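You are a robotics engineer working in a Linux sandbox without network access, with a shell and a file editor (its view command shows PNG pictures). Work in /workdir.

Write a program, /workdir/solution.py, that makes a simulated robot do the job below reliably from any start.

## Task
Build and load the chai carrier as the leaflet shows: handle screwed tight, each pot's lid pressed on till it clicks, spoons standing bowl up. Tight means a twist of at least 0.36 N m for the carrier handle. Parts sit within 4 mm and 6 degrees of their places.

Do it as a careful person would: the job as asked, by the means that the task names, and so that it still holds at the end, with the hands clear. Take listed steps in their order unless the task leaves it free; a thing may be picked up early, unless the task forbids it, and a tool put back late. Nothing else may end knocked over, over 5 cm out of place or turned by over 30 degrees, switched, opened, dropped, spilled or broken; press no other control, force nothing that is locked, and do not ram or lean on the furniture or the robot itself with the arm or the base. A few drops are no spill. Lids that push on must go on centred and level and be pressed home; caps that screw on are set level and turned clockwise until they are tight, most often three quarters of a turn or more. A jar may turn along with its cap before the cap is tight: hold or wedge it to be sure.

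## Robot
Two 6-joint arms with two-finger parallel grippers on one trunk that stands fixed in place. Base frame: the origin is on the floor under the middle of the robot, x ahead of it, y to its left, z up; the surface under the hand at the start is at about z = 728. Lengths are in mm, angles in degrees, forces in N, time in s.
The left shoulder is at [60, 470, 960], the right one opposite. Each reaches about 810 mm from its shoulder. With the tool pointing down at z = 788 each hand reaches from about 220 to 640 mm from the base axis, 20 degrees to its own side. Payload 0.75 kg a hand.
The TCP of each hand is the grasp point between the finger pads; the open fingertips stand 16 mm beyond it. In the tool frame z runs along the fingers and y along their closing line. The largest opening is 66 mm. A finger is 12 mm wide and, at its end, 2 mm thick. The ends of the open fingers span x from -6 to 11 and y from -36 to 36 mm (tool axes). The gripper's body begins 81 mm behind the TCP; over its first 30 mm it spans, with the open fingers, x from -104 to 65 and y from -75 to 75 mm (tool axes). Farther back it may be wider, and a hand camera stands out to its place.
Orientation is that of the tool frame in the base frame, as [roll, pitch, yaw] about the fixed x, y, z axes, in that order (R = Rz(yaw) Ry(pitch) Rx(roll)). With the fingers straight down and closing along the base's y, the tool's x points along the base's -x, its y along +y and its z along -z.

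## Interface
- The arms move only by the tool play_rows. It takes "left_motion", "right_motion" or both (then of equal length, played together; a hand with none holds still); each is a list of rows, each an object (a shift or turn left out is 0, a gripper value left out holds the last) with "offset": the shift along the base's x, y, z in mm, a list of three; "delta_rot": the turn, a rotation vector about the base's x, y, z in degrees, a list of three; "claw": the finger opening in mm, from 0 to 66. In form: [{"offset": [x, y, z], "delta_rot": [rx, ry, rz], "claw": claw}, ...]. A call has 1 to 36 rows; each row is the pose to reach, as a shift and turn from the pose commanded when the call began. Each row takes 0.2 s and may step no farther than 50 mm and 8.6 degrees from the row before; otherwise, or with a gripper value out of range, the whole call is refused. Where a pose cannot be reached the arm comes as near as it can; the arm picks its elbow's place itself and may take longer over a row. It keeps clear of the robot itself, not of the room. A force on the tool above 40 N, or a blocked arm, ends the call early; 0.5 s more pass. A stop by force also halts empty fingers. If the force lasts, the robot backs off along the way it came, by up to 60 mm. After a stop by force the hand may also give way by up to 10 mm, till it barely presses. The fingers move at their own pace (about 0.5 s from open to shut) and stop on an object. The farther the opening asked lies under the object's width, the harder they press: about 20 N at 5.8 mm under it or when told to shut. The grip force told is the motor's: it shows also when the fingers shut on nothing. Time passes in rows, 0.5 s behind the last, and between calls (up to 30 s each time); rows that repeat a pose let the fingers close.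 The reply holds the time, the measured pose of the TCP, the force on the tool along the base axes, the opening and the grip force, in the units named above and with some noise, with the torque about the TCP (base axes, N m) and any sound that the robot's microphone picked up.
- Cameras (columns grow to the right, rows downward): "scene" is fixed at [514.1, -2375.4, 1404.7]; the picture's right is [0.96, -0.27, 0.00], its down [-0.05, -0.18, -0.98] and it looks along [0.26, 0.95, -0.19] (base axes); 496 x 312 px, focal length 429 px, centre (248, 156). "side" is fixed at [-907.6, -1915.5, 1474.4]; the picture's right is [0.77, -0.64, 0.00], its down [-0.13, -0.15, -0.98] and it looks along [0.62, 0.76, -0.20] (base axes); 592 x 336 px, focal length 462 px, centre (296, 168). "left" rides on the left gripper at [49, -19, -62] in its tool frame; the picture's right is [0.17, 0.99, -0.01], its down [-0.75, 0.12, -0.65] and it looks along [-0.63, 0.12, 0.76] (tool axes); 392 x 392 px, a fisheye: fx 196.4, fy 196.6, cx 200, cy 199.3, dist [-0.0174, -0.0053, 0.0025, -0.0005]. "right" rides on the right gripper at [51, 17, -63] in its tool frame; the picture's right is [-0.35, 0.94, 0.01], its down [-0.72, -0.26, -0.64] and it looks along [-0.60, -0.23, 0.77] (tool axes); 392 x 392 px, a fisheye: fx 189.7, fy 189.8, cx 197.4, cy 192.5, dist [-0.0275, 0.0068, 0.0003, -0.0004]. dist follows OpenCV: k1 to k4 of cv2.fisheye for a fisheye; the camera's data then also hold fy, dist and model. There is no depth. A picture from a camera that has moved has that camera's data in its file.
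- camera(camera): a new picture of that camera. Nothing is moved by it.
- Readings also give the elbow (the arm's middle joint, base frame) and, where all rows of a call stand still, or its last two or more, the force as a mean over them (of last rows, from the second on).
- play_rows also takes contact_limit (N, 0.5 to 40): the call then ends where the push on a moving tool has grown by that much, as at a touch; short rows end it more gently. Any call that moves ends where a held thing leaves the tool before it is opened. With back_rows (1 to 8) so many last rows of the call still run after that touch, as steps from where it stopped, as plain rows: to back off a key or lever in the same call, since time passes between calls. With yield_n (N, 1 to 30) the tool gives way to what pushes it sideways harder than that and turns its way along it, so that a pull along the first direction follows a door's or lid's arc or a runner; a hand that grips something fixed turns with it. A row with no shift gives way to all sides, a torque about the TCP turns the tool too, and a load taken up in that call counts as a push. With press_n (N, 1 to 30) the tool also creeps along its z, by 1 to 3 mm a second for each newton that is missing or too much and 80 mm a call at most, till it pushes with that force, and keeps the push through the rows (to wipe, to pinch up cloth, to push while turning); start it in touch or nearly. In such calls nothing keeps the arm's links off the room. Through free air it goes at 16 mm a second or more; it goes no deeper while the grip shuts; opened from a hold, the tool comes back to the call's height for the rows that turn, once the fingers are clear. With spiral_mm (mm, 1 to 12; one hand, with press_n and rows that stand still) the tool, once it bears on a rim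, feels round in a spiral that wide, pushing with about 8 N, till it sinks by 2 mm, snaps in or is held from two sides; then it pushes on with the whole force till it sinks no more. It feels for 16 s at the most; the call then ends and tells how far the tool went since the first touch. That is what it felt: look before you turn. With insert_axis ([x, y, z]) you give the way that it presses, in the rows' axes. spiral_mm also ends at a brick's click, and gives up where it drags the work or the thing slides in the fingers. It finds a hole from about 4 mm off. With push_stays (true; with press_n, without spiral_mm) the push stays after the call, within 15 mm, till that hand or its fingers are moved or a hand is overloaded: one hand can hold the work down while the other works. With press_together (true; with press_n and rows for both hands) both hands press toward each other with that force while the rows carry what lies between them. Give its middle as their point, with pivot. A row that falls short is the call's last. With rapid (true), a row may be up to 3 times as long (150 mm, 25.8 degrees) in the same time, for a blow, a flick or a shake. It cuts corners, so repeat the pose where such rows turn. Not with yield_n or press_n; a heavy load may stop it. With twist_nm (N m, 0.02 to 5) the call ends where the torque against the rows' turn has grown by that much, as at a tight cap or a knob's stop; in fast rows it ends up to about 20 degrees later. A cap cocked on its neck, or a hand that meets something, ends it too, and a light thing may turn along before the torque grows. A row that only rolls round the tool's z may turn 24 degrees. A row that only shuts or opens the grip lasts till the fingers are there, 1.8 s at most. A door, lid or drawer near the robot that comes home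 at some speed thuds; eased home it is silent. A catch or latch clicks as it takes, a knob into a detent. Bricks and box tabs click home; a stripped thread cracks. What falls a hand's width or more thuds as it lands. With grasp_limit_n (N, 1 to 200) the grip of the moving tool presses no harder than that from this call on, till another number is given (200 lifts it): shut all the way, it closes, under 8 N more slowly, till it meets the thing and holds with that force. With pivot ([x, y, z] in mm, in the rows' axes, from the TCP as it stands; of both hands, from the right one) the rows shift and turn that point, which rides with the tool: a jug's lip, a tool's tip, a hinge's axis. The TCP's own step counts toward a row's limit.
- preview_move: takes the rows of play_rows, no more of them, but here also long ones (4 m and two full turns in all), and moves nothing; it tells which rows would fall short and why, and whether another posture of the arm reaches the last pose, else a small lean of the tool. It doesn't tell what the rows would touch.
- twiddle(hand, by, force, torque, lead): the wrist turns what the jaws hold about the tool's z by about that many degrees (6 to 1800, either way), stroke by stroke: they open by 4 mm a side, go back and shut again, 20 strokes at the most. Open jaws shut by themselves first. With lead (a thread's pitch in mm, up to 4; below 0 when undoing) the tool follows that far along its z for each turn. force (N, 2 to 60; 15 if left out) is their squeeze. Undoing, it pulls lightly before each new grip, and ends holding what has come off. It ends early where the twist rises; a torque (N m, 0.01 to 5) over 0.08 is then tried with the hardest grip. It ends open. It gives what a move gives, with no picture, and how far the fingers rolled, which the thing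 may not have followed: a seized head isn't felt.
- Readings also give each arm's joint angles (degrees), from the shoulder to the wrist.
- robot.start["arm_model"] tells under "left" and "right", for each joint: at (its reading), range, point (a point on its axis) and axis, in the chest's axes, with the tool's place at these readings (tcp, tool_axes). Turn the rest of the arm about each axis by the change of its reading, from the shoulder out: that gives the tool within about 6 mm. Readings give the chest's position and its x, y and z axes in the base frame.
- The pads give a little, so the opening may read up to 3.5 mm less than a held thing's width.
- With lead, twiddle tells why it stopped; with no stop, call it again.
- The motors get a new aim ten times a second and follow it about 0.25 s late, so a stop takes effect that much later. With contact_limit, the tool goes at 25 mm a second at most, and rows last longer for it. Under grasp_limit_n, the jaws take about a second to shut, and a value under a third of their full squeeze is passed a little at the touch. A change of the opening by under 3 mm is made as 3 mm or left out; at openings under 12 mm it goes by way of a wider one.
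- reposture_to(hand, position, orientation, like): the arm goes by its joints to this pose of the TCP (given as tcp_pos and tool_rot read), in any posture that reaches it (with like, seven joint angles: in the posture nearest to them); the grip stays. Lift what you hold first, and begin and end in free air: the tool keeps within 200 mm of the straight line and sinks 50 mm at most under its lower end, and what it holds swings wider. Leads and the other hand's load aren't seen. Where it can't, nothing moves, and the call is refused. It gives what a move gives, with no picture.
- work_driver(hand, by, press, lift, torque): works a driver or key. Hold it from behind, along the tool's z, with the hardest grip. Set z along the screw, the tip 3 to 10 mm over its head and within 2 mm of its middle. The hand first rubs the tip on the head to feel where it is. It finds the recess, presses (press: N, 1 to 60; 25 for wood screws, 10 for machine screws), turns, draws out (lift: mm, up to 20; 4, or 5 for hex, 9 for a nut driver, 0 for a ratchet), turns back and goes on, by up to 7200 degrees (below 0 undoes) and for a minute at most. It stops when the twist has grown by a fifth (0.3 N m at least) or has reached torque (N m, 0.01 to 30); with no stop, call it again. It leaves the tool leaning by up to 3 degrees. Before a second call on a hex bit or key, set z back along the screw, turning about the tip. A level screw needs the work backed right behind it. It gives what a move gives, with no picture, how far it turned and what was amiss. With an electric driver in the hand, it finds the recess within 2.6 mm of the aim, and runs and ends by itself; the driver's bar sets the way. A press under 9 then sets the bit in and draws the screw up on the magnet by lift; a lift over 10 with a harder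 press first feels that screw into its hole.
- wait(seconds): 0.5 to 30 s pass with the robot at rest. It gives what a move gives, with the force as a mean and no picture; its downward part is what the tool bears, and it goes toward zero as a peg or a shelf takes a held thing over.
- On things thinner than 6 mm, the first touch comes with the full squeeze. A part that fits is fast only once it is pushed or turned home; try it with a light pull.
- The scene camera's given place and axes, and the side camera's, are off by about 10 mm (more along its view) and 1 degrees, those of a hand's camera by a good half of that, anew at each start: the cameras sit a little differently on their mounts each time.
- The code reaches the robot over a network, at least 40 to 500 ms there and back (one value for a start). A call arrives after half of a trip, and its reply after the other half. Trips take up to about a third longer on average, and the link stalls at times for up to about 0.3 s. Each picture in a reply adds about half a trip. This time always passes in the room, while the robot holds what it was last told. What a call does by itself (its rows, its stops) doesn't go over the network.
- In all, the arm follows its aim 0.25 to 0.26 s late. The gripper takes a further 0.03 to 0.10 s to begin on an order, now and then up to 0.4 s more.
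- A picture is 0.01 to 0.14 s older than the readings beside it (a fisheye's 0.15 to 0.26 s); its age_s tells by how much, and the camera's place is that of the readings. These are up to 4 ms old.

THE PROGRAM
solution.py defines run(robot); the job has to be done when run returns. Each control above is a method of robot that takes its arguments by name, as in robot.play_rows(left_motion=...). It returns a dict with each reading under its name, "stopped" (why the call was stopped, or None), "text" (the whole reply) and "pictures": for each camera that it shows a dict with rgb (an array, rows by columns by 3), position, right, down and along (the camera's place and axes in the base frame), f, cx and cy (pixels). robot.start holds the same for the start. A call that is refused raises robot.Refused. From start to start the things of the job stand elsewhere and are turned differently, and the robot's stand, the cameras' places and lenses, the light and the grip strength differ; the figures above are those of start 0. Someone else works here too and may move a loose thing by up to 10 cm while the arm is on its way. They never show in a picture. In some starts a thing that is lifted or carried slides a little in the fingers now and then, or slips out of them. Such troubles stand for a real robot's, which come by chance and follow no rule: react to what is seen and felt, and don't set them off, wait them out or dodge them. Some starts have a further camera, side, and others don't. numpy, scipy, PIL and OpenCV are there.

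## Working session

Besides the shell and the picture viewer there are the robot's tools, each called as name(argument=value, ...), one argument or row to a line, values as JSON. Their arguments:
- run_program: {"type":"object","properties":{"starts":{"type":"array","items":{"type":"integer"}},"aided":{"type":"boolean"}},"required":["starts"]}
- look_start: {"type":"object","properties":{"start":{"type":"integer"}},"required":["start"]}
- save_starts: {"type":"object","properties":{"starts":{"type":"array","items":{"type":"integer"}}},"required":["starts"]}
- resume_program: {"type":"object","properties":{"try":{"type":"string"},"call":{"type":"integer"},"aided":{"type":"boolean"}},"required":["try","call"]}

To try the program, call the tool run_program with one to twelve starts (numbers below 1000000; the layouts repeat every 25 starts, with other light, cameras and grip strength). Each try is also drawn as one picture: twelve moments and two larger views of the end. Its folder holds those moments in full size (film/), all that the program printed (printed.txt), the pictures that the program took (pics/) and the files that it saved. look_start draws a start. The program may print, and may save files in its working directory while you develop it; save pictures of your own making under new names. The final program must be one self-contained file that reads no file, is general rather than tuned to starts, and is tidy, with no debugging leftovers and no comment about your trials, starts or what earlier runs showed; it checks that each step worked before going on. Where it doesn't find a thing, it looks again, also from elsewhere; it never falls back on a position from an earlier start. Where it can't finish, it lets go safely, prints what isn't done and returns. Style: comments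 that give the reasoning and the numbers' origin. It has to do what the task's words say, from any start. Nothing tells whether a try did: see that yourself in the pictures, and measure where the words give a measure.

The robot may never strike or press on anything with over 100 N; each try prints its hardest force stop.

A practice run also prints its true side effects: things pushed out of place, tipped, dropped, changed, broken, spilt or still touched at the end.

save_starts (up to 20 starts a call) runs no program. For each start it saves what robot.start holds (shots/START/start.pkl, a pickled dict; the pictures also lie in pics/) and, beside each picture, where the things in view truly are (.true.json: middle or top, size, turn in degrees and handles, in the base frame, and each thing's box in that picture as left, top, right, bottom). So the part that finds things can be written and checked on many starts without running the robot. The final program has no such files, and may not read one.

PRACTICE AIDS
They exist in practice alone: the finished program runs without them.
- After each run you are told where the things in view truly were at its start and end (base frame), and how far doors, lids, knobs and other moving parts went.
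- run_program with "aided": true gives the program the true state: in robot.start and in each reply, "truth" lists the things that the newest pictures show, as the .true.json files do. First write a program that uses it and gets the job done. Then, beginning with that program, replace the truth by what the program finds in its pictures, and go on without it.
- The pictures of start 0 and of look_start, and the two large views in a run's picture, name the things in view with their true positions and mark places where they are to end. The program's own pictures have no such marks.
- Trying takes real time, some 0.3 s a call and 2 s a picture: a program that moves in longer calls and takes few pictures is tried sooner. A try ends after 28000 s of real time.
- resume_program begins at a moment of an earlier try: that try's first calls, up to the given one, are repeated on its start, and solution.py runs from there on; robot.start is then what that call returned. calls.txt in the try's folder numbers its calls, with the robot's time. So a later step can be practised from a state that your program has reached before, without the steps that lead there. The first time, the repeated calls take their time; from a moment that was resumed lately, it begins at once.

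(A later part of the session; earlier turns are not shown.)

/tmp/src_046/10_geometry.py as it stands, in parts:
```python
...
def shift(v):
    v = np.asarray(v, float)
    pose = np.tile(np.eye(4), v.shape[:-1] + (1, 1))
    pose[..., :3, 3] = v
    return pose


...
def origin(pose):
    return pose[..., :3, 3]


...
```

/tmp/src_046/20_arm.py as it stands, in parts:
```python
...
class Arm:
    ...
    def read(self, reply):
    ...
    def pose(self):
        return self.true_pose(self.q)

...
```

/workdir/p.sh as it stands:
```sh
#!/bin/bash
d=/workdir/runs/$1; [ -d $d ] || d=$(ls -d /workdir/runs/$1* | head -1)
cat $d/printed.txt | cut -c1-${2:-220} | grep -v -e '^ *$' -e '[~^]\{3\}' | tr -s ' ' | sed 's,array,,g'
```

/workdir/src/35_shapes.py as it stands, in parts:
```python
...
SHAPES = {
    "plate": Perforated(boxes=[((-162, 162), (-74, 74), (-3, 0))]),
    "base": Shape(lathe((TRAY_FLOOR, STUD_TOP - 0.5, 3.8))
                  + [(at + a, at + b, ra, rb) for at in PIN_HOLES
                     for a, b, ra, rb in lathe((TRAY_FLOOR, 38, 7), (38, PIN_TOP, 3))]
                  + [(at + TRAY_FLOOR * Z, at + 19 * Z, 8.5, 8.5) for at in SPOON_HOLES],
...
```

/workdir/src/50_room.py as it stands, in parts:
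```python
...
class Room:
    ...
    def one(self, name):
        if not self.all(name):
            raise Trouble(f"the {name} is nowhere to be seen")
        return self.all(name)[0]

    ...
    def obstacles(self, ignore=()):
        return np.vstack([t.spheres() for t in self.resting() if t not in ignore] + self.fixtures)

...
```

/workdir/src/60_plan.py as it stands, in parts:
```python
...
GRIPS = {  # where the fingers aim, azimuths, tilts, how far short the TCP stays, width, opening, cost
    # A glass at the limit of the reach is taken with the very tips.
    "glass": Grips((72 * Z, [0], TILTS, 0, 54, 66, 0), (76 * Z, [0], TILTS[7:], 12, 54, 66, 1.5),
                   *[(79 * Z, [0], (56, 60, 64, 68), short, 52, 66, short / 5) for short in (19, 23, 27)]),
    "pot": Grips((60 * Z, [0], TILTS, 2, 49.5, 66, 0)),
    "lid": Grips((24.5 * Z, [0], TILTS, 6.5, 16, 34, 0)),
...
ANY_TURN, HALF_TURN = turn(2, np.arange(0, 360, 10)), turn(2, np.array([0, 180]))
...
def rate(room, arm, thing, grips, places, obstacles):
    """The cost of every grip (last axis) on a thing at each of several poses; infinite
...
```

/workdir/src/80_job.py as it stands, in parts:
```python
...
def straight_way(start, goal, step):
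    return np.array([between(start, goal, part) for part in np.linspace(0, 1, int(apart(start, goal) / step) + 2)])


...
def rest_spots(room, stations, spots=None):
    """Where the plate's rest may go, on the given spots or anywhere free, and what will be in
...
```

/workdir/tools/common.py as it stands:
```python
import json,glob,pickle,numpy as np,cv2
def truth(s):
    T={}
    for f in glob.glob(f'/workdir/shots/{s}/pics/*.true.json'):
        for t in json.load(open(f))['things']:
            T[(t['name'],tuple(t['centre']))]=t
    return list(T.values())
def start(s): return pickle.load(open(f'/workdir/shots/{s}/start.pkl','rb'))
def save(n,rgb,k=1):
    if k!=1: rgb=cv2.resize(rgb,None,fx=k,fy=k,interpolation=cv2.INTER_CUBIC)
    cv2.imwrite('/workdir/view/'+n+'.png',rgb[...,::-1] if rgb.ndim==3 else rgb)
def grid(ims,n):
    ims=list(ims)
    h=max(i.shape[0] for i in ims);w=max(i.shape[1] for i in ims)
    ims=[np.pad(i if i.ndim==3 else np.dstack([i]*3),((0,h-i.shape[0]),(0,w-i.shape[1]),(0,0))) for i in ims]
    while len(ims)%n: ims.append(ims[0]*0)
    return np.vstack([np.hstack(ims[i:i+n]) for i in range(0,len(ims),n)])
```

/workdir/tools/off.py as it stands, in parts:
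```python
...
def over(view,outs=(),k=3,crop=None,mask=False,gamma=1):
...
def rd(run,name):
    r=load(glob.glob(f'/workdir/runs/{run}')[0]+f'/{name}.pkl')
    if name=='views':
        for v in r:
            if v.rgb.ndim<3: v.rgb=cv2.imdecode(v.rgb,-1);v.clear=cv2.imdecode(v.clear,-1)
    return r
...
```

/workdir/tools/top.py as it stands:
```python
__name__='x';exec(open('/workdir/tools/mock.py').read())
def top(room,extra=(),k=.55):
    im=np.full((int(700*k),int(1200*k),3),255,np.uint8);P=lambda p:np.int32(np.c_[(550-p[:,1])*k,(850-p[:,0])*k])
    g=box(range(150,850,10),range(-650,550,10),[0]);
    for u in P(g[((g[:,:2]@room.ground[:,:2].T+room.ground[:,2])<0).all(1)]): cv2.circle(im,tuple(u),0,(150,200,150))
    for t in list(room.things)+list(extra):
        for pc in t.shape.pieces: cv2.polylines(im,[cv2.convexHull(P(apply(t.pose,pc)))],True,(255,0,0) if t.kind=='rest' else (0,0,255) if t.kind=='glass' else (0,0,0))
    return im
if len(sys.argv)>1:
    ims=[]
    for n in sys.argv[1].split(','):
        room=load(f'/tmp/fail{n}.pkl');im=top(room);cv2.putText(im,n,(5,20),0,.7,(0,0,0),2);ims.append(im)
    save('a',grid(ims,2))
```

View /workdir/runs/047_start63/film.png

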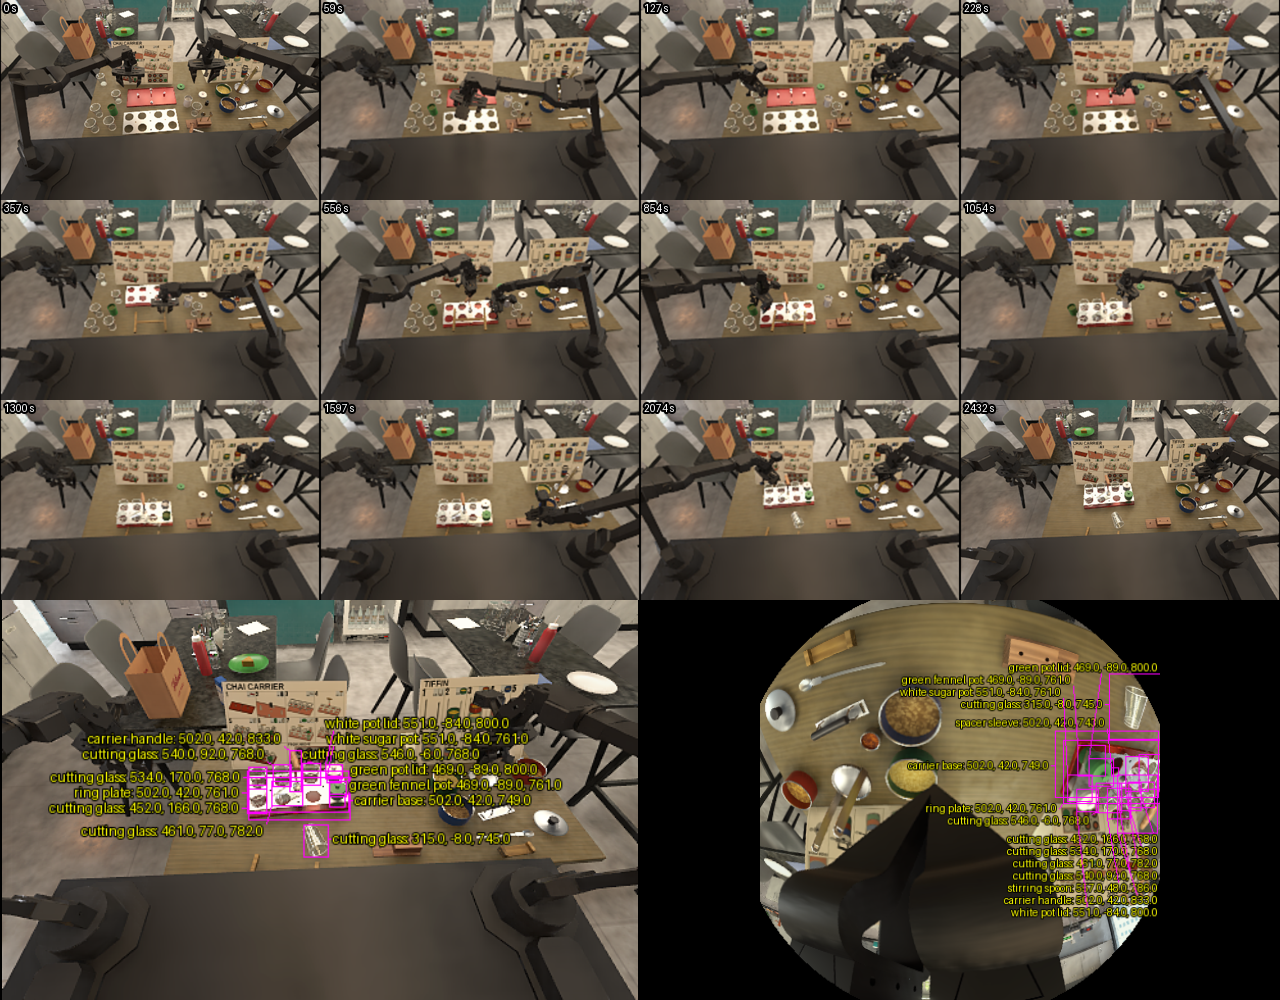

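```bash
cd /workdir && ./p.sh 047_start63 170 | awk '/CHECKPOINT 11/,/CHECKPOINT 12/' | grep -e PLAN -e hold -e rouble -e carrier | cut -c1-150; echo; ./p.sh 047_start159 170 | awk '/CHECKPOINT 2/,/CHECKPOINT 3/' | grep -v -e ' at \[' -e ' width '| cut -c1-150;  ./p.sh 047_start159 170 | awk '/CHECKPOINT 10/,/CHECKPOINT 12/' | grep -e PLAN -e hold -e rouble -e put -e seen -e MOVED -e looked| cut -c1-150; ./p.sh 047_start159 170 | awk '/CHECKPOINT 16/,0' | head -8| cut -c1-150; echo;  ./p.sh 047_start161 250 | awk '/CHECKPOINT 2/,/CHECKPOINT 3/' | grep -v -e ' width '| cut -c1-250;  ./p.sh 047_start161 170 | awk '/CHECKPOINT 11/,/CHECKPOINT 12/' | grep -e PLAN -e hold -e rouble | cut -c1-150
```

```text
[636/103] PLAN green pot left True 2.72 35.03 35.0 [-0.3 -0.8 63.1] [323.9 -63.3 724. ]
[647/105] hold green pot 0.74 92 [ 0.4 -0. 7.9 0.6 0.4 -0.4] 46.9
[650/106] hold green pot 0.86 111 [ 7.9 -0. 13.6 -0.1 1.5 0. ] 46.9
[650/106] carrier 0.89 194 [-0.1 -0.4 1.3 -0. -0.1 -0.1]
[652/107] hold green pot 0.8 111 [ 0.5 0.4 -0.4 -0. 0. 0. ] 46.9
[652/107] carrier 0.83 183 [-0. 0.3 1.3 0. -0.1 0.1]
[666/108] hold green pot 0.97 102 [-5.4 -0.2 1.6 -0.8 14.6 0.8] 46.9
[666/108] carrier 0.86 185 [ 0.1 -0.1 0.9 0.1 -0. -0.1]
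Trouble with the green pot in its hole: the green pot cannot be placed as it is held.
[669/109] hold green pot 0.96 102 [ 0.1 -0.3 -0.1 -0.2 -0.2 0.5] 47.2
[678/111] carrier 0.85 279 [-0.6 -0.5 1.2 0.1 -0. 0.1]
[684/114] PLAN green pot left True 2.77 35.0 35.0 [-0.3 -0.8 63.1] [323.4 -62.7 724.7]
[693/116] hold green pot 0.94 95 [-1.1 0.9 -0.6 0. 0.9 -0.1] 47.2
[696/117] hold green pot 0.9 94 [ 0.2 -0.1 0.1 -0. 0. 0. ] 47.2
[696/117] carrier 0.82 181 [ 0.3 -0.1 1.1 -0. -0.1 -0.1]
[707/118] hold green pot 0.88 94 [-0.2 -0. 0.1 -0. 0. 0. ] 47.2
[707/118] carrier 0.87 190 [-0.1 -0.1 1.4 0. -0.1 -0.1]
[713/119] hold green pot 0.91 95 [ 0. 0. -0. 0. -0. -0.] 47.2
[713/119] carrier 0.87 185 [-0.1 0.1 1.1 -0. -0.1 0. ]
[723/120] hold green pot 0.93 95 [-0. 0. 0. -0. 0. 0.] 47.2
[723/120] carrier 0.88 188 [ 0.6 0.5 1.2 -0. -0.1 0.1]
[733/121] hold green pot 0.92 92 [ 1.5 -0.2 -0.5 -0.1 -5.1 0.1] 47.2
[733/121] carrier 0.86 190 [-2.1 -1.9 1.5 0. -0.1 -0.5]
[735/122] hold green pot 0.91 92 [-0.1 0.2 0.3 0.2 0.2 -0.1] 47.2
[735/122] carrier 0.88 170 [-0.1 0. 1.2 0. -0.1 0. ]
[743/123] hold green pot 0.92 92 [ 0. -0. -0.1 -0. -0. 0. ] 47.2
[743/123] carrier 0.86 176 [ 0.5 -0.2 1.2 -0.1 -0.1 0.1]
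[753/124] hold green pot 0.92 92 [ 0. 0. -0. 0. -0. -0.] 47.2
[753/124] carrier 0.88 171 [-0.5 0. 0.9 -0. -0. -0.1]
[764/125] hold green pot 0.92 92 [-0.1 0.1 0. 0.1 0.2 -0.1] 47.2
[764/125] carrier 0.86 173 [ 0.1 -0.1 1.1 -0. -0.1 -0. ]
[783/126] carrier 0.87 176 [-2. -2.4 1.7 -0. -0.1 -0.6]

[180/60] CHECKPOINT 2 clock 350.2
[189/62] tow gap 22.09
[189/62] PLAN rest left True 4.22 28.02 28.0 [-89. -26. 19.1] [602. -7.2 729.3]
[193/63] seen rest 2.2 [ 0.6 0.8 -0.4 -0. -0. 0. ]
[198/64] hold rest 0.88 83 [-0.4 0.5 0.9 0.3 -2.4 0.3] 10.8
[200/64] PLAN plate right True 0.99 14.0 14.0 [131.9 -0. 3.7] [407.9 -42.7 770.3]
[204/65] seen plate 1.97 [ 0.1 -0.1 0.6 -0. 0. -0. ]
[212/65] towed [ 0.1 1.4 -0.8 0.3 -0. 0.4] [([416.0, -44.0, 759.0], -93.0, 0)] [([366.0, -489.0, 743.0], -116.0, 91)]
[216/66] carrier 0.95 162 [-0. 2. 1. -0.1 -0.2 -0.8]
[220/67] hold rest 0.84 86 [ 0. 0.4 0.6 -0.3 -0.5 -0. ] 10.8
[222/67] put [ 0.8 -0. -2.2]
[225/68] seen rest 2.07 [-0.4 -0.3 -0. -0. -0. 0.7]
[225/68] CHECKPOINT 3 clock 450.3
[622/99] PLAN white pot left True inf 0.02 0.0 [ 1.2 -2.2 62. ] [ 446.5 -171.6 734.3]
Trouble with the white pot in its hole: no hand can get at the white pot.
[634/103] looked again []
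[634/103] PLAN white pot right True 3.67 42.03 42.0 [ 0.2 0.5 63.2] [ 446.3 -171.8 734.5]
[639/104] seen white pot 1.53 [-0.2 -0.1 -0.5 -0. -0. -0. ]
[644/105] hold white pot 0.85 102 [-1.5 0.4 1.7 -0.4 3.4 0.3] 47.4
[647/106] hold white pot 0.92 102 [ 0.1 0. -0.2 -0. 0. 0. ] 47.4
[656/107] PLAN green pot left False 9.5 35.04 35.0 [-0.6 3.1 60.2] [553.8 -3.8 729.3]
[662/108] seen green pot 2.1 [-0.4 0.7 0.7 -0. -0. 0. ]
[667/109] hold green pot 0.8 98 [ -7.1 1.1 6.6 -1.7 -14.3 -1.6] 48.0
[670/110] hold green pot 0.73 99 [-0.1 -0.1 0.5 -0. 0. -0. ] 48.0
[671/110] put [ 0.4 0.7 -4.7]
[672/110] !!MOVED green fennel pot [560.0, -10.0, 773.0] [567.0, -22.0, 766.0] 0 hands [38, 501]
[674/111] seen green pot 0.69 [ 3.8 -1.3 -0.1 0. -0. 0. ]
Trouble with the green pot in its hole: the green pot is not where it should be.
[674/111] TROUBLE at insert>fetch>put_down>look_closely
[686/115] looked again []
[686/115] PLAN green pot right True 1.82 35.03 35.0 [ 0.3 0.8 63.1] [ 366.2 -168.7 734.5]
[689/116] seen green pot 2.37 [-0.6 1.6 0.5 -0. -0. -0.1]
[700/117] hold green pot 0.9 97 [-0.1 0.3 -1.5 -0.3 1.2 0.1] 47.6
[703/118] hold green pot 0.97 97 [ 0.3 0.3 -0.3 0. 0. -0. ] 47.6
[818/136] CHECKPOINT 16 clock 1410.8
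[818/136] PLAN rest left True inf 0.01 0.0 [89. 47.5 19. ] [451.1 209.1 729.3]
Trouble with the carrier and the plate's rest back in their places: no hand can get at the rest.
[818/136] TROUBLE at put_back>move_rest>pick>grasp>get_ready
[823/137] carrier 0.84 245 [-0.2 0.3 1.4 0.2 0. 0.1]
[829/140] looked again []
[829/140] PLAN rest left True inf 0.03 0.0 [89. 47.5 19. ] [450.6 209.2 729.3]
Trouble with the carrier and the plate's rest back in their places: no hand can get at the rest.

[157/56] CHECKPOINT 2 clock 291.0
[163/58] tow gap 27.22
[163/58] PLAN rest left True 2.22 0.03 0.0 [-89. -21.5 19. ] [560.6 92.3 723.6]
[167/59] seen rest 2.15 [-0.3 -0.3 0.1 -0. -0. -0.2]
[169/59] at [-0.7 -0.9 -0.9 0.2 0. -0. ]
[171/59] robot says {'stopped': 'stopped in row 5 (left hand): the held thing left the tool; the commanded pose is now the measured one', 'stopped in row 5 (left hand)': 'the held thing left the tool; the commanded pose is now the measured one'}
Trouble with the carrier within reach: the rest has slipped out of the fingers.
[171/59] TROUBLE at bring_near>pick>move>_devfollow>follow>play
[177/60] carrier 1.0 340 [ 0.2 0.7 0.7 0.1 -0.1 0.1]
[183/63] looked again []
[183/63] tow gap 26.92
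[183/63] PLAN rest right True 2.41 0.02 0.0 [ 89. -21.5 19. ] [553.4 -51.1 723.6]
[188/64] seen rest 1.57 [-0.1 -0.1 1. 0. -0. -0.4]
[191/64] at [ 0.3 0.7 -0. 0.1 -0.1 -0.1]
[194/65] hold rest 0.92 57 [ 1.4 -0.3 0.6 -1.2 -3.9 -1.2] 10.8
[196/65] PLAN plate left True 0.88 14.0 14.0 [-127. 0. 4.9] [382. 36.8 764.6]
[200/66] seen plate 1.78 [-0.3 0. 0. 0. 0. -0.1]
[203/66] at [-1. 0.5 -0.3 0.1 -0.1 -0. ]
[207/66] towed [-1.3 0.8 -0.8 0.1 -0.3 -0.3] [([392.0, 36.0, 753.0], -93.0, 0)] [([315.0, -246.0, 737.0], 138.0, 91)]
[209/66] robot says {'left hand out of reach, approached as far as the arm can': "row 1 (row 1: the arm can't take that pose from this posture; short by 0.0 mm and 3.0 degrees)"}
[210/66] !!MOVED ring plate [391.0, 37.0, 765.0] [387.0, 38.0, 779.0] 14 hands [143, 500]
[211/67] carrier 0.34 303 [ 4.6 0.1 0.3 0. -0.2 5.1]
Trouble with the carrier within reach: the carrier has not come along.
[211/67] TROUBLE at bring_near
[212/67] !!MOVED ring plate [387.0, 38.0, 779.0] [388.0, 38.0, 765.0] 0 hands [147, 507]
[219/68] hold rest 0.93 58 [ 0.3 -0. 0.8 -0.2 -1.5 -0.3] 10.8
[221/68] put [ 2.5 1.3 -0.8]
[224/69] seen rest 1.69 [ 4.8 0.7 0.1 0. -0. -1.3]
[228/70] carrier 1.0 351 [-0.8 1.5 1.3 0. -0. 2.5]
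[264/87] looked again []
[264/87] tow gap 30.0
[264/87] CHECKPOINT 3 clock 496.9
[677/127] PLAN green pot left True 1.0 21.05 21.0 [-1. -1.2 62.8] [338.8 -89.4 729. ]
[689/129] hold green pot 0.84 92 [-0.9 0.2 -0.4 -0. -0. 0. ] 48.1
[692/130] hold green pot 0.76 93 [ 0.1 0.1 0. -0. -0. 0. ] 48.1
[706/131] hold green pot 0.93 102 [-4.2 -0.2 1.9 -0.3 17.8 0.2] 47.5
Trouble with the green pot in its hole: the green pot cannot be placed as it is held.
[709/132] hold green pot 0.96 101 [ 0.1 0. -0. 0. 0. -0. ] 47.5
[724/137] PLAN green pot left True 1.22 14.03 14.0 [ 1. -1.7 62.5] [338.9 -88.9 728.9]
[732/139] hold green pot 0.93 87 [-0.6 -0. -1.4 -0.2 -0.9 0. ] 48.6
[735/140] hold green pot 0.94 87 [ 0.2 -0.1 0. 0. 0. -0. ] 48.6
```

```bash
cd /workdir && cat tools/off.py | head -60; cat src/dev.py | cut -c1-220
```

```text
import glob,sys,types,time
from common import *
np.set_printoptions(precision=2,suppress=True,linewidth=220)
for f in sorted(glob.glob('/workdir/src/[0-9]*.py')): exec(compile(open(f).read(),f,'exec'))
class FakeRobot:
    def __init__(s,d): s.start=d
def over(view,outs=(),k=3,crop=None,mask=False,gamma=1):
    im=np.uint8((np.asarray(view.rgb)/255.)**gamma*255)
    if mask is not False:
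        m=view.clear if mask is True else mask
        im=im.copy();im[(cv2.dilate(m,np.ones((3,3)))-m)>0]=(0,0,255)
    im=cv2.resize(im,None,fx=k,fy=k,interpolation=cv2.INTER_CUBIC)
    for o,col in zip(outs,[(0,255,0),(255,0,255),(0,255,255),(255,255,0)]*20):
        for u in view.project(np.asarray(o)[:,:3]): cv2.circle(im,tuple(np.int32(((u+.5)*k-.5)*8)),8,col,-1,cv2.LINE_AA,3)
    if crop is not None:
        c=np.int32(view.project(np.asarray(crop[0],float))*k);h=int(crop[1]*k);im=np.pad(im,((h,h),(h,h),(0,0)));c=np.clip(c,0,392*k).astype(int);im=im[c[1]:c[1]+2*h,c[0]:c[0]+2*h]
    return im[::-1,::-1]
exec(compile(open('/workdir/src/dev.py').read(),'/workdir/src/dev.py','exec'))
np.set_printoptions(precision=2,suppress=True,linewidth=220)
def rd(run,name):
    r=load(glob.glob(f'/workdir/runs/{run}')[0]+f'/{name}.pkl')
    if name=='views':
        for v in r:
            if v.rgb.ndim<3: v.rgb=cv2.imdecode(v.rgb,-1);v.clear=cv2.imdecode(v.clear,-1)
    return r
def pin(view,at,half,n=400,outs=(),gamma=1,up=Z):
    "virtual pinhole picture looking at a point, +-half mm wide there"
    at=np.asarray(at,float);d=unit(at-view.eye);r=unit(np.cross(d,up));dn=np.cross(d,r)
    u,v=np.meshgrid(*[np.linspace(-half,half,n)]*2)
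    px=view.project(at+u[...,None]*r+v[...,None]*dn)
    im=cv2.remap(view.rgb,np.float32(px),None,cv2.INTER_CUBIC);im=np.uint8((im/255.)**gamma*255)
    for o,col in zip(outs,[(0,255,0),(255,0,255),(0,255,255),(255,255,0)]*20):
        P=np.asarray(o)[:,:3]-view.eye;P=P/(P@d)[:,None]*norm(at-view.eye)
        for a,b in zip(P@r,P@dn): cv2.circle(im,(int((a/half+1)/2*(n-1)*8),int((b/half+1)/2*(n-1)*8)),8,col,-1,cv2.LINE_AA,3)
    return im
def wire(piece,n=8):
    h=ConvexHull(piece);E=set()
    for s,nb,eq in zip(h.simplices,h.neighbors,h.equations):
        for k in range(3):
            if eq[:3]@h.equations[nb[k]][:3]<.999: E.add(tuple(sorted(np.delete(s,k))))
    return np.vstack([np.linspace(piece[a],piece[b],n) for a,b in E])
def surveys(pat='0[01][923]_start*'):
    return sorted([d.split('/')[-2] for d in glob.glob(f'/workdir/runs/{pat}/ck_sur.pkl')],key=lambda d:int(d.split('start')[1]))
def sur(d):
    V=rd(d,'views');_,(room,plate,G)=rd(d,'ck_sur');DEV['truth']=V[-1].truth;return V,room,plate,G
# ---------------- development only ----------------
import pickle, time, traceback, sys, io
np.set_printoptions(precision=1, suppress=True, linewidth=220)
DEV = {'views': [], 'calls': 0, 'log': [], 'truth': {}, 'clock': 0, 'rec': []}
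def _fmt(a): return round(float(a), 2) if isinstance(a, (float, np.floating)) else a
def note(*a): print(f"[{DEV['calls']}/{len(DEV['views'])}]", *map(_fmt, a))
def record(tag, *a): DEV['rec'].append((tag, DEV['calls'], len(DEV['views']), a))
class Spy:
    def __init__(s, robot): s._r = robot; s.start = robot.start; s.Refused = robot.Refused
    def __getattr__(s, name):
        f = getattr(s._r, name)
        def call(**kw):
            r = f(**kw); DEV['calls'] += 1
            DEV.update({k: v for k, v in r.items() if k.endswith(('_tcp_pos', '_grip_force'))})
            if 'truth' in r:
                for t in r['truth']:
                    old = [o for o in DEV['truth'] if o['name'] == t['name'] and all(norm(np.subtract(o['centre'], n['centre'])) > 9 for n in r['truth'] if n['name'] == t['name'])]
                    d = [round(norm(np.subtract(DEV[a + '_tcp_pos'], t['centre']))) for a in ('left', 'right')]
                    held = any(DEV[a + '_grip_force'] > 5 and k < (130 + 120 * ('slide_carrier' in [f.name for f in traceback.extract_stack()])) for a, k in zip(('left', 'right'), d))
                    if old and not held and not ('spoon' in t['name'] and t['tilt'] < 8 and min(d) < 50) and 'slide_carrier' not in [f.name for f in traceback.extract_stack()] and not DEV.get('quiet') and all(norm(np.sub
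                        note('!!MOVED', t['name'], old[0]['centre'], t['centre'], t['tilt'], 'hands', d)
                DEV['truth'] = r['truth']
            DEV['clock'] = r.get('clock', DEV['clock'])
            DEV['log'].append((DEV['calls'], name, kw, {k: v for k, v in r.items() if k not in ('pictures',)}))
            extra = {k: v for k, v in r.items() if not k.startswith(('left_', 'right_', 'chest', 'head', 'left joints', 'right joints')) and k not in ('text', 'truth', 'pictures', 'clock', 'taken', 'stops so far') and v}
            if extra: note('   robot says', extra)
            return r
        return call
_look = Arm.look
def _devlook(self):
    v = _look(self); v.index = len(DEV['views']); v.truth = DEV['truth']; v.call = DEV['calls']; c = copy.copy(v); c.rgb = cv2.imencode('.png', v.rgb)[1]; c.clear = cv2.imencode('.png', v.clear)[1]; DEV['views'].append(c
Arm.look = _devlook
_follow = Arm.follow
def _devfollow(self, path, **o):
    q0 = self.q.copy(); r = _follow(self, path, **o)
    record('follow', self.side, q0, np.array(path), self.q.copy(), self.aim(), self.sense.copy(), self.command_known, r, getattr(self.held, 'name', None)); return r
Arm.follow = _devfollow
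def feel(a): return np.r_[a.reply[a.side + '_wrist_force']], 100 * np.r_[a.reply[a.side + '_torque']], a.width, a.reply[a.side + '_grip_force']
View.__getstate__ = lambda s: {k: v for k, v in s.__dict__.items() if k != 'tone'}
class _P(pickle.Pickler):
    def persistent_id(s, o):
        if isinstance(o, Spy): return 'ROBOT'
        if isinstance(o, type) and globals().get(o.__name__) is o and o.__module__ == Arm.__module__: return o.__name__
def dump(name, obj):
    with open(name, 'wb') as f: _P(f).dump(obj)
def load(name, robot=None):
    class U(pickle.Unpickler):
        def persistent_load(s, pid): return robot if pid == 'ROBOT' else globals()[pid]
    return U(open(name, 'rb')).load()
RESUME = None
DEV['step'] = 0
def checkpoint(room):
    dump(f'ck_{DEV["step"]}.pkl', (DEV['calls'], room)); note('CHECKPOINT', DEV['step'], 'clock', DEV['clock']); DEV['step'] += 1
    if DEV['step'] > DEV.get('last', 99): raise SystemExit
def resume(robot, room, steps):
    if not RESUME: return room, steps
    DEV['calls'], room = load(f'/workdir/runs/{RESUME[0]}/ck_{RESUME[1]}.pkl', robot); DEV['step'] = RESUME[1] + 1
    if isinstance(room, tuple): room = room[0]; room.homes = {'rest': room.rest_home, 'base': room.base_home}; room.wanted = dict(STOCK, rest=1); room.in_work = None
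    for t in room.things: t.shape = SHAPES[t.kind]
    room.arms[1].partner, room.arms[0].partner = room.arms
    return room, steps[DEV['step']:]
def rel(name, spot=None):
    "true pose relative to the base"
    b = true('base')
    if not b: return None
    b = b[0]; B = shift([*b['centre'][:2], b['foot_top_z'][0]]) @ turn(2, wrap(b['yaw'] + 90, 180) - 90)
    r = [(apply(inv(B), t['centre'])[:2], t['foot_top_z'][0] - b['foot_top_z'][0], t['tilt']) for t in true(name) if t['name'].endswith(name)]
    return [x for x in r if spot is None or norm(x[0] - np.array(spot)[:2]) < 30]
def stock_errors(room):
    out = []
    for t in room.things:
        T = [x for x in DEV['truth'] if x['name'].endswith(t.kind) and (t.name == t.kind or t.name.split()[0] in x['name'])]
        e = min([norm((t.middle - x['centre'])[:2]) for x in T], default=0)
        if e > 10: out.append((t.name, t.middle, round(e)))
    return out
def true(name): return [t for t in DEV['truth'] if name in t['name']]
def tsay(name): return [(t['centre'], t['yaw'], t['tilt']) for t in true(name)]
_run = run
def run(robot):
    t0 = time.time(); DEV['truth'] = robot.start.get('truth', {})
    if RESUME: Room.__init__ = lambda *a: None
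    try: _run(Spy(robot))
    except SystemExit: pass
    except Exception: print(traceback.format_exc())
    finally:
        dump('views.pkl', DEV['views']); dump('log.pkl', DEV['log']); dump('rec.pkl', DEV['rec'])
        import resource; print('real', round(time.time() - t0), 'MB', resource.getrusage(0).ru_maxrss // 1000, 'cpu', round(time.process_time())); print(' ' * 3000)
```

```bash
cd /workdir && ./p.sh 047_start161 170 | awk '/CHECKPOINT 11/,/TROUBLE/' | cut -c1-150; cd tools; python3 bias.py 047 | tail -14; cat > e.py <<'EOF'
exec(open('/workdir/tools/off.py').read())
L=rd('047_start161','log')
for n,name,kw,r in L[204:212]:
    print(n,name,len(kw.get('left_motion',[])),kw.get('left_motion',[{}])[-1].get('claw'),r['left_joint angles'],r['left_gripper_width'],r['left_tcp_pos'],r['left_wrist_force'])
print(L[208][3]['text'][:600])
EOF
python3 e.py
```

```text
[677/127] CHECKPOINT 11 clock 1126.2
[677/127] PLAN green pot left True 1.0 21.05 21.0 [-1. -1.2 62.8] [338.8 -89.4 729. ]
[682/128] seen green pot 2.11 [-0.7 -0.8 -0.6 0. 0. -0.2]
[686/128] at [-0.6 0.7 -1.5 0. 0.2 0.2]
[687/128] width 48.1 [-1.4 0.7 -0.7 -0.1 0. 0.3]
[689/129] hold green pot 0.84 92 [-0.9 0.2 -0.4 -0. -0. 0. ] 48.1
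[692/130] hold green pot 0.76 93 [ 0.1 0.1 0. -0. -0. 0. ] 48.1
[692/130] carrier 0.95 123 [-0.4 0.2 1.3 -0.2 0. 0.1]
[697/130] over [0.1 1.9 0.5]
[698/130] enter 1.0 [ 2. -0.5 -2.3] [ 4.1 -7.6 7.5]
[699/130] enter 1.8 [ 1. 1.5 -3. ] [-8.2 15.5 8.2]
[700/130] enter 2.6 [ 1.6 2.1 -3.5] [-6.7 12.9 7.7]
[701/130] enter 3.5 [ 1.3 2.8 -3.4] [ 11.4 -20.4 -0.7]
[702/130] enter 4.5 [ 1.8 1. -3.9] [ 11. -20.1 0.4]
[703/130] down False [ 3.2 -2.1 31.7] [(([125.5, -40.6]), 32.0, 15)]
[706/131] hold green pot 0.93 102 [-4.2 -0.2 1.9 -0.3 17.8 0.2] 47.5
[706/131] carrier 0.91 108 [ 0.1 0.2 1.3 -0.1 0.1 0. ]
Trouble with the green pot in its hole: the green pot cannot be placed as it is held.
[706/131] TROUBLE at insert>hover>best_place
glass [-128.   40.] left 6 [-0.4 -0.1] [0.5 1.1] bad:
glass [-128.  -40.] left 6 [-0.1 -0.3] [0.7 0.7] bad:
glass [-50.  40.] left 6 [-0.2 -0.8] [1.3 1.2] bad:
glass [-50. -40.] left 7 [-0.4 -0.1] [1.3 0.6] bad: [-1.4 -0.2]t10n5F
glass [50. 40.] right 6 [-0.2 -0.2] [0.7 0.7] bad:
glass [ 50. -40.] left 2 [ 0.8 -1.1] [0.8 0.3] bad: [ 1.6 -0.8]t2n6T
glass [ 50. -40.] right 4 [-0.  -0.5] [0.7 0. ] bad:
pot [128.  40.] right 7 [0.3 0.4] [1.4 1. ] bad: [1.2 0.7]t0n1F
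pot [128. -40.] left 11 [ 0.6 -0.6] [1.8 1.6] bad: [-3.7 -0.6]t1n5F [ 1.3 -2.3]t0n5F [ 0.3 -1.2]t1n2F [ 0.3 -1.2]t1n1F [-0.7 -0.2]t1n1F [ 0.3 -2.2]t1n1F [ 3. -1.]t1n1F [0. 1.]t0n1F [ 2. -3.]t1n1F
pot [128. -40.] right 4 [0.5 0.9] [1.  0.8] bad:
lid [128.  40.] right 6 [-0.3  0.2] [0.5 0.9] bad:
lid [128. -40.] right 6 [ 0.2 -0.1] [0.7 0.6] bad:
spoon [ 0. 58.] right 6 [-0.4 -0.8] [1.3 1. ] bad:
spoon [  0. -58.] right 14 [-1.  -1.7] [1.8 1.8] bad: [ 0.2 -3.1]t1n1F [-2.  1.]t2n1F [-2. -1.]t4n1F [-2.  1.]t4n1F [-3. -3.]t4n1F [ 0. -3.]t4n1F [-4. -1.]t4n1F [-2. -5.]t5n1F [ 2. -1.]t5n1F
205 play_rows 20 None [34.7, 35.9, 0.0, 96.2, 19.6, 41.3, -70.0] 27.0 [424.9, 163.6, 774.0] [14.6, -8.2, -7.4]
206 play_rows 4 None [36.2, 33.4, 0.0, 101.4, 20.5, 38.1, -69.8] 27.0 [403.7, 164.6, 773.9] [14.1, -8.3, -6.6]
207 play_rows 2 None [36.5, 33.5, 0.0, 101.5, 20.9, 38.8, -71.1] 27.0 [398.9, 163.5, 772.2] [3.7, 2.7, 8.1]
208 play_rows 2 None [36.5, 33.5, 0.0, 101.5, 20.9, 38.8, -71.1] 27.0 [398.8, 163.5, 772.2] [2.2, 1.1, 7.1]
209 play_rows 2 39.0 [36.5, 33.5, 0.0, 101.5, 21.1, 38.8, -71.4] 39.2 [398.8, 163.2, 772.3] [2.7, -1.6, 0.5]
210 play_rows 6 None [35.9, 26.9, 0.0, 105.8, 19.8, 41.7, -70.5] 39.2 [385.2, 178.7, 804.4] [9.5, -9.6, -9.0]Traceback (most recent call last):
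  File "/workdir/tools/e.py", line 4, in <module>
    print(n,name,len(kw.get('left_motion',[])),kw.get('left_motion',[{}])[-1].get('claw'),r['left_joint angles'],r['left_gripper_width'],r['left_tcp_pos'],r['left_wrist_force'])
                                                                                          ~^^^^^^^^^^^^^^^^^^^^^
KeyError: 'left_joint angles'
```

```bash
cd /workdir/tools && cat > e2.py <<'EOF'
import sys;sys.argv=sys.argv[:1]
exec(open('/workdir/tools/top.py').read())
def ck(run,n):
    room=rd(run,f'ck_{n}')[1]
    for t in room.things: t.shape=SHAPES[t.kind]
    return room
room=ck('047_start159',16);base,rest=room.one('base'),room.one('rest')
way = straight_way(base.pose, room.homes["base"], 40)
spots,later=rest_spots(room,[*(way @ shift(12 * X)), *(way @ shift(-12 * X)), base.pose @ shift(-50 * Y)])
print(len(spots),origin(rest.pose))
for arm in room.arms:
    t=rate(room,arm,rest,GRIPS['rest'],rest.pose@HALF_TURN,room.obstacles([rest]));p=rate(room,arm,rest,GRIPS['rest'],spots,later)
    print(arm.side,np.isfinite(t).sum(),t.min(),np.isfinite(p).sum(),p.min())
ims=[top(ck('047_start159',2)),top(ck('047_start159',10)),top(room),top(ck('047_start63',2))]
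save('a',grid(ims,2))
EOF
python3 e2.py
```

```text
262 [601.62  -7.51 729.32]
left 0 inf 333 1.702884820445023
right 0 inf 11017 0.8796758462522278
```

View /workdir/view/a.png

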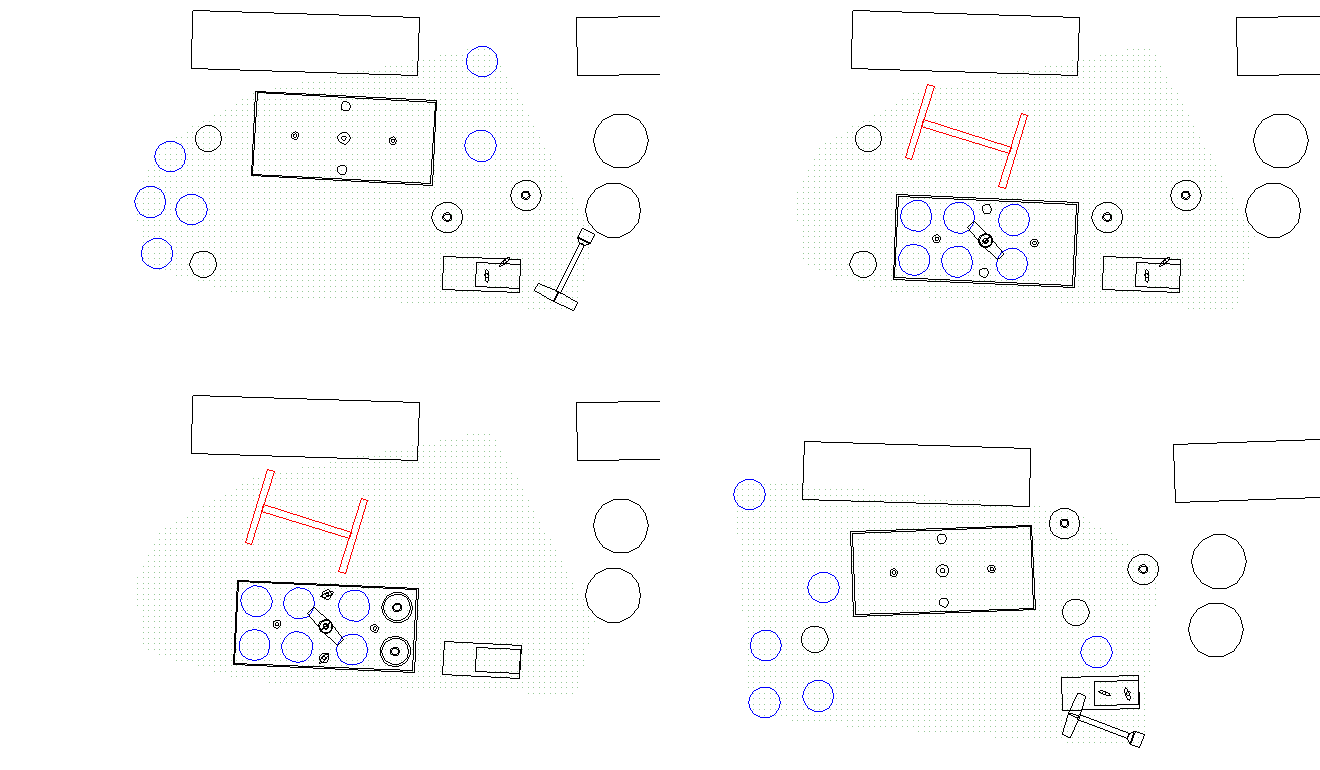

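```bash
cd /workdir/tools; cat > e.py <<'EOF'
exec(open('/workdir/tools/off.py').read())
L=rd('047_start161','log')
for n,name,kw,r in L[202:213]:
    t=[(t['centre'],t['yaw'],t['tilt']) for t in r.get('truth',[]) if 'plate' in t['name'] or 'base' in t['name']]
    m=kw.get('left_motion',[{}])[-1]
    print(n,name,np.round(m.get('offset',[])),np.round(m.get('delta_rot',[]),1),r.get('left_tool_rot'),r.get('left_torque'),r.get('left_grip_force'),t)
print(L[208][3]['text'][-700:])
V=rd('047_start161','views');save('a',grid([over(V[i],k=1.6) for i in (65,66)],2))
EOF
python3 e.py
```

```text
203 play_rows [  2.  -9. -34.] [-0.2 -0.4  0.1] [-178.8, 15.0, 89.9] [0.21, 0.25, -0.1] 0.0 [([562.0, 26.0, 753.0], -92.0, 0), ([562.0, 25.0, 765.0], 88.0, 0)]
204 play_rows [ 0. -0.  0.] [-0. -0. -0.] [-179.2, 15.2, 89.8] [0.04, 0.18, -0.07] 27.2 [([563.0, 25.0, 753.0], -93.0, 0), ([563.0, 25.0, 766.0], 87.0, 0)]
205 play_rows [-145.    9.   13.] [-0.9 -1.5 -1.8] [-179.5, 15.2, 89.4] [0.24, 0.2, 0.15] 27.3 [([420.0, 36.0, 753.0], -92.0, 0), ([419.0, 37.0, 766.0], 88.0, 1)]
206 play_rows [-23.   2.  -2.] [ 0.   0.1 -0.2] [-179.8, 15.3, 89.4] [0.19, 0.22, 0.2] 27.2 [([399.0, 37.0, 753.0], -92.0, 0), ([398.0, 37.0, 766.0], 88.0, 1)]
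207 play_rows [-13.   5. -23.] [ 2.1  2.9 -1.7] [-179.1, 15.2, 88.3] [-0.14, -0.3, 0.53] 27.3 [([392.0, 36.0, 753.0], -93.0, 0), ([391.0, 37.0, 766.0], 87.0, 0)]
208 play_rows [ 0. -0.  0.] [-0. -0.  0.] [-179.1, 15.2, 88.3] [-0.15, -0.35, 0.48] 27.1 [([392.0, 36.0, 753.0], -93.0, 0), ([391.0, 37.0, 766.0], 87.0, 0)]
209 play_rows [ 0. -0.  0.] [-0. -0.  0.] [-179.1, 15.3, 88.1] [0.11, 0.19, -0.09] 0.0 [([392.0, 36.0, 753.0], -93.0, 0), ([391.0, 37.0, 765.0], 87.0, 0)]
210 play_rows [-1. 15. 53.] [-0.2 -0.3  0. ] [-178.8, 14.9, 88.0] [-0.1, -0.29, -0.02] 0.0 [([388.0, 38.0, 753.0], -92.0, 0), ([387.0, 38.0, 779.0], 89.0, 14)]
211 camera [] [] None None None [([388.0, 38.0, 753.0], -92.0, 0), ([387.0, 38.0, 779.0], 89.0, 14)]
212 play_rows [ 0. -0.  0.] [ 0. -0. -0.] [-178.8, 14.9, 88.2] [-0.03, -0.26, -0.01] 0.0 [([388.0, 38.0, 753.0], -92.0, 0), ([388.0, 38.0, 765.0], 88.0, 0)]
213 play_rows [-8. 14. 35.] [-0.  -0.4  0. ] [-178.5, 14.4, 88.3] [-0.18, -0.29, 0.1] 0.1 [([388.0, 38.0, 753.0], -92.0, 0), ([388.0, 38.0, 765.0], 88.0, 0)]
 [233.0, 341.8, 1177.2]
left hand out of reach, approached as far as the arm can: row 1 (row 1: the arm can't take that pose from this posture; short by 0.0 mm and 3.0 degrees)
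right_tcp_pos: [362.7, -403.6, 1012.9]
right_tool_rot: [177.1, 11.0, -171.3]
right_wrist_force: [11.9, 3.0, 0.9]
right_mean force: [11.37, 2.85, 1.38]
right_torque: [0.1, -0.16, -0.08]
right_gripper_width: 10.8
right_grip_force: 26.9
right_joint angles: [10.8, -15.6, 0.0, 116.4, 2.7, 68.1, 1.0]
right_elbow: [37.2, -473.9, 1265.1]
left joints allow a turn about the tool's z of: [100.0, -240.0]
chest position: [-0.1, -0.0, 960.1]
chest axes: [[1.0, 0.0, 0.0], [0.0, 1.0, 0.0], [0.0, 0.0, 1.0]]
head pan, tilt: [3.3, 42.6]
```

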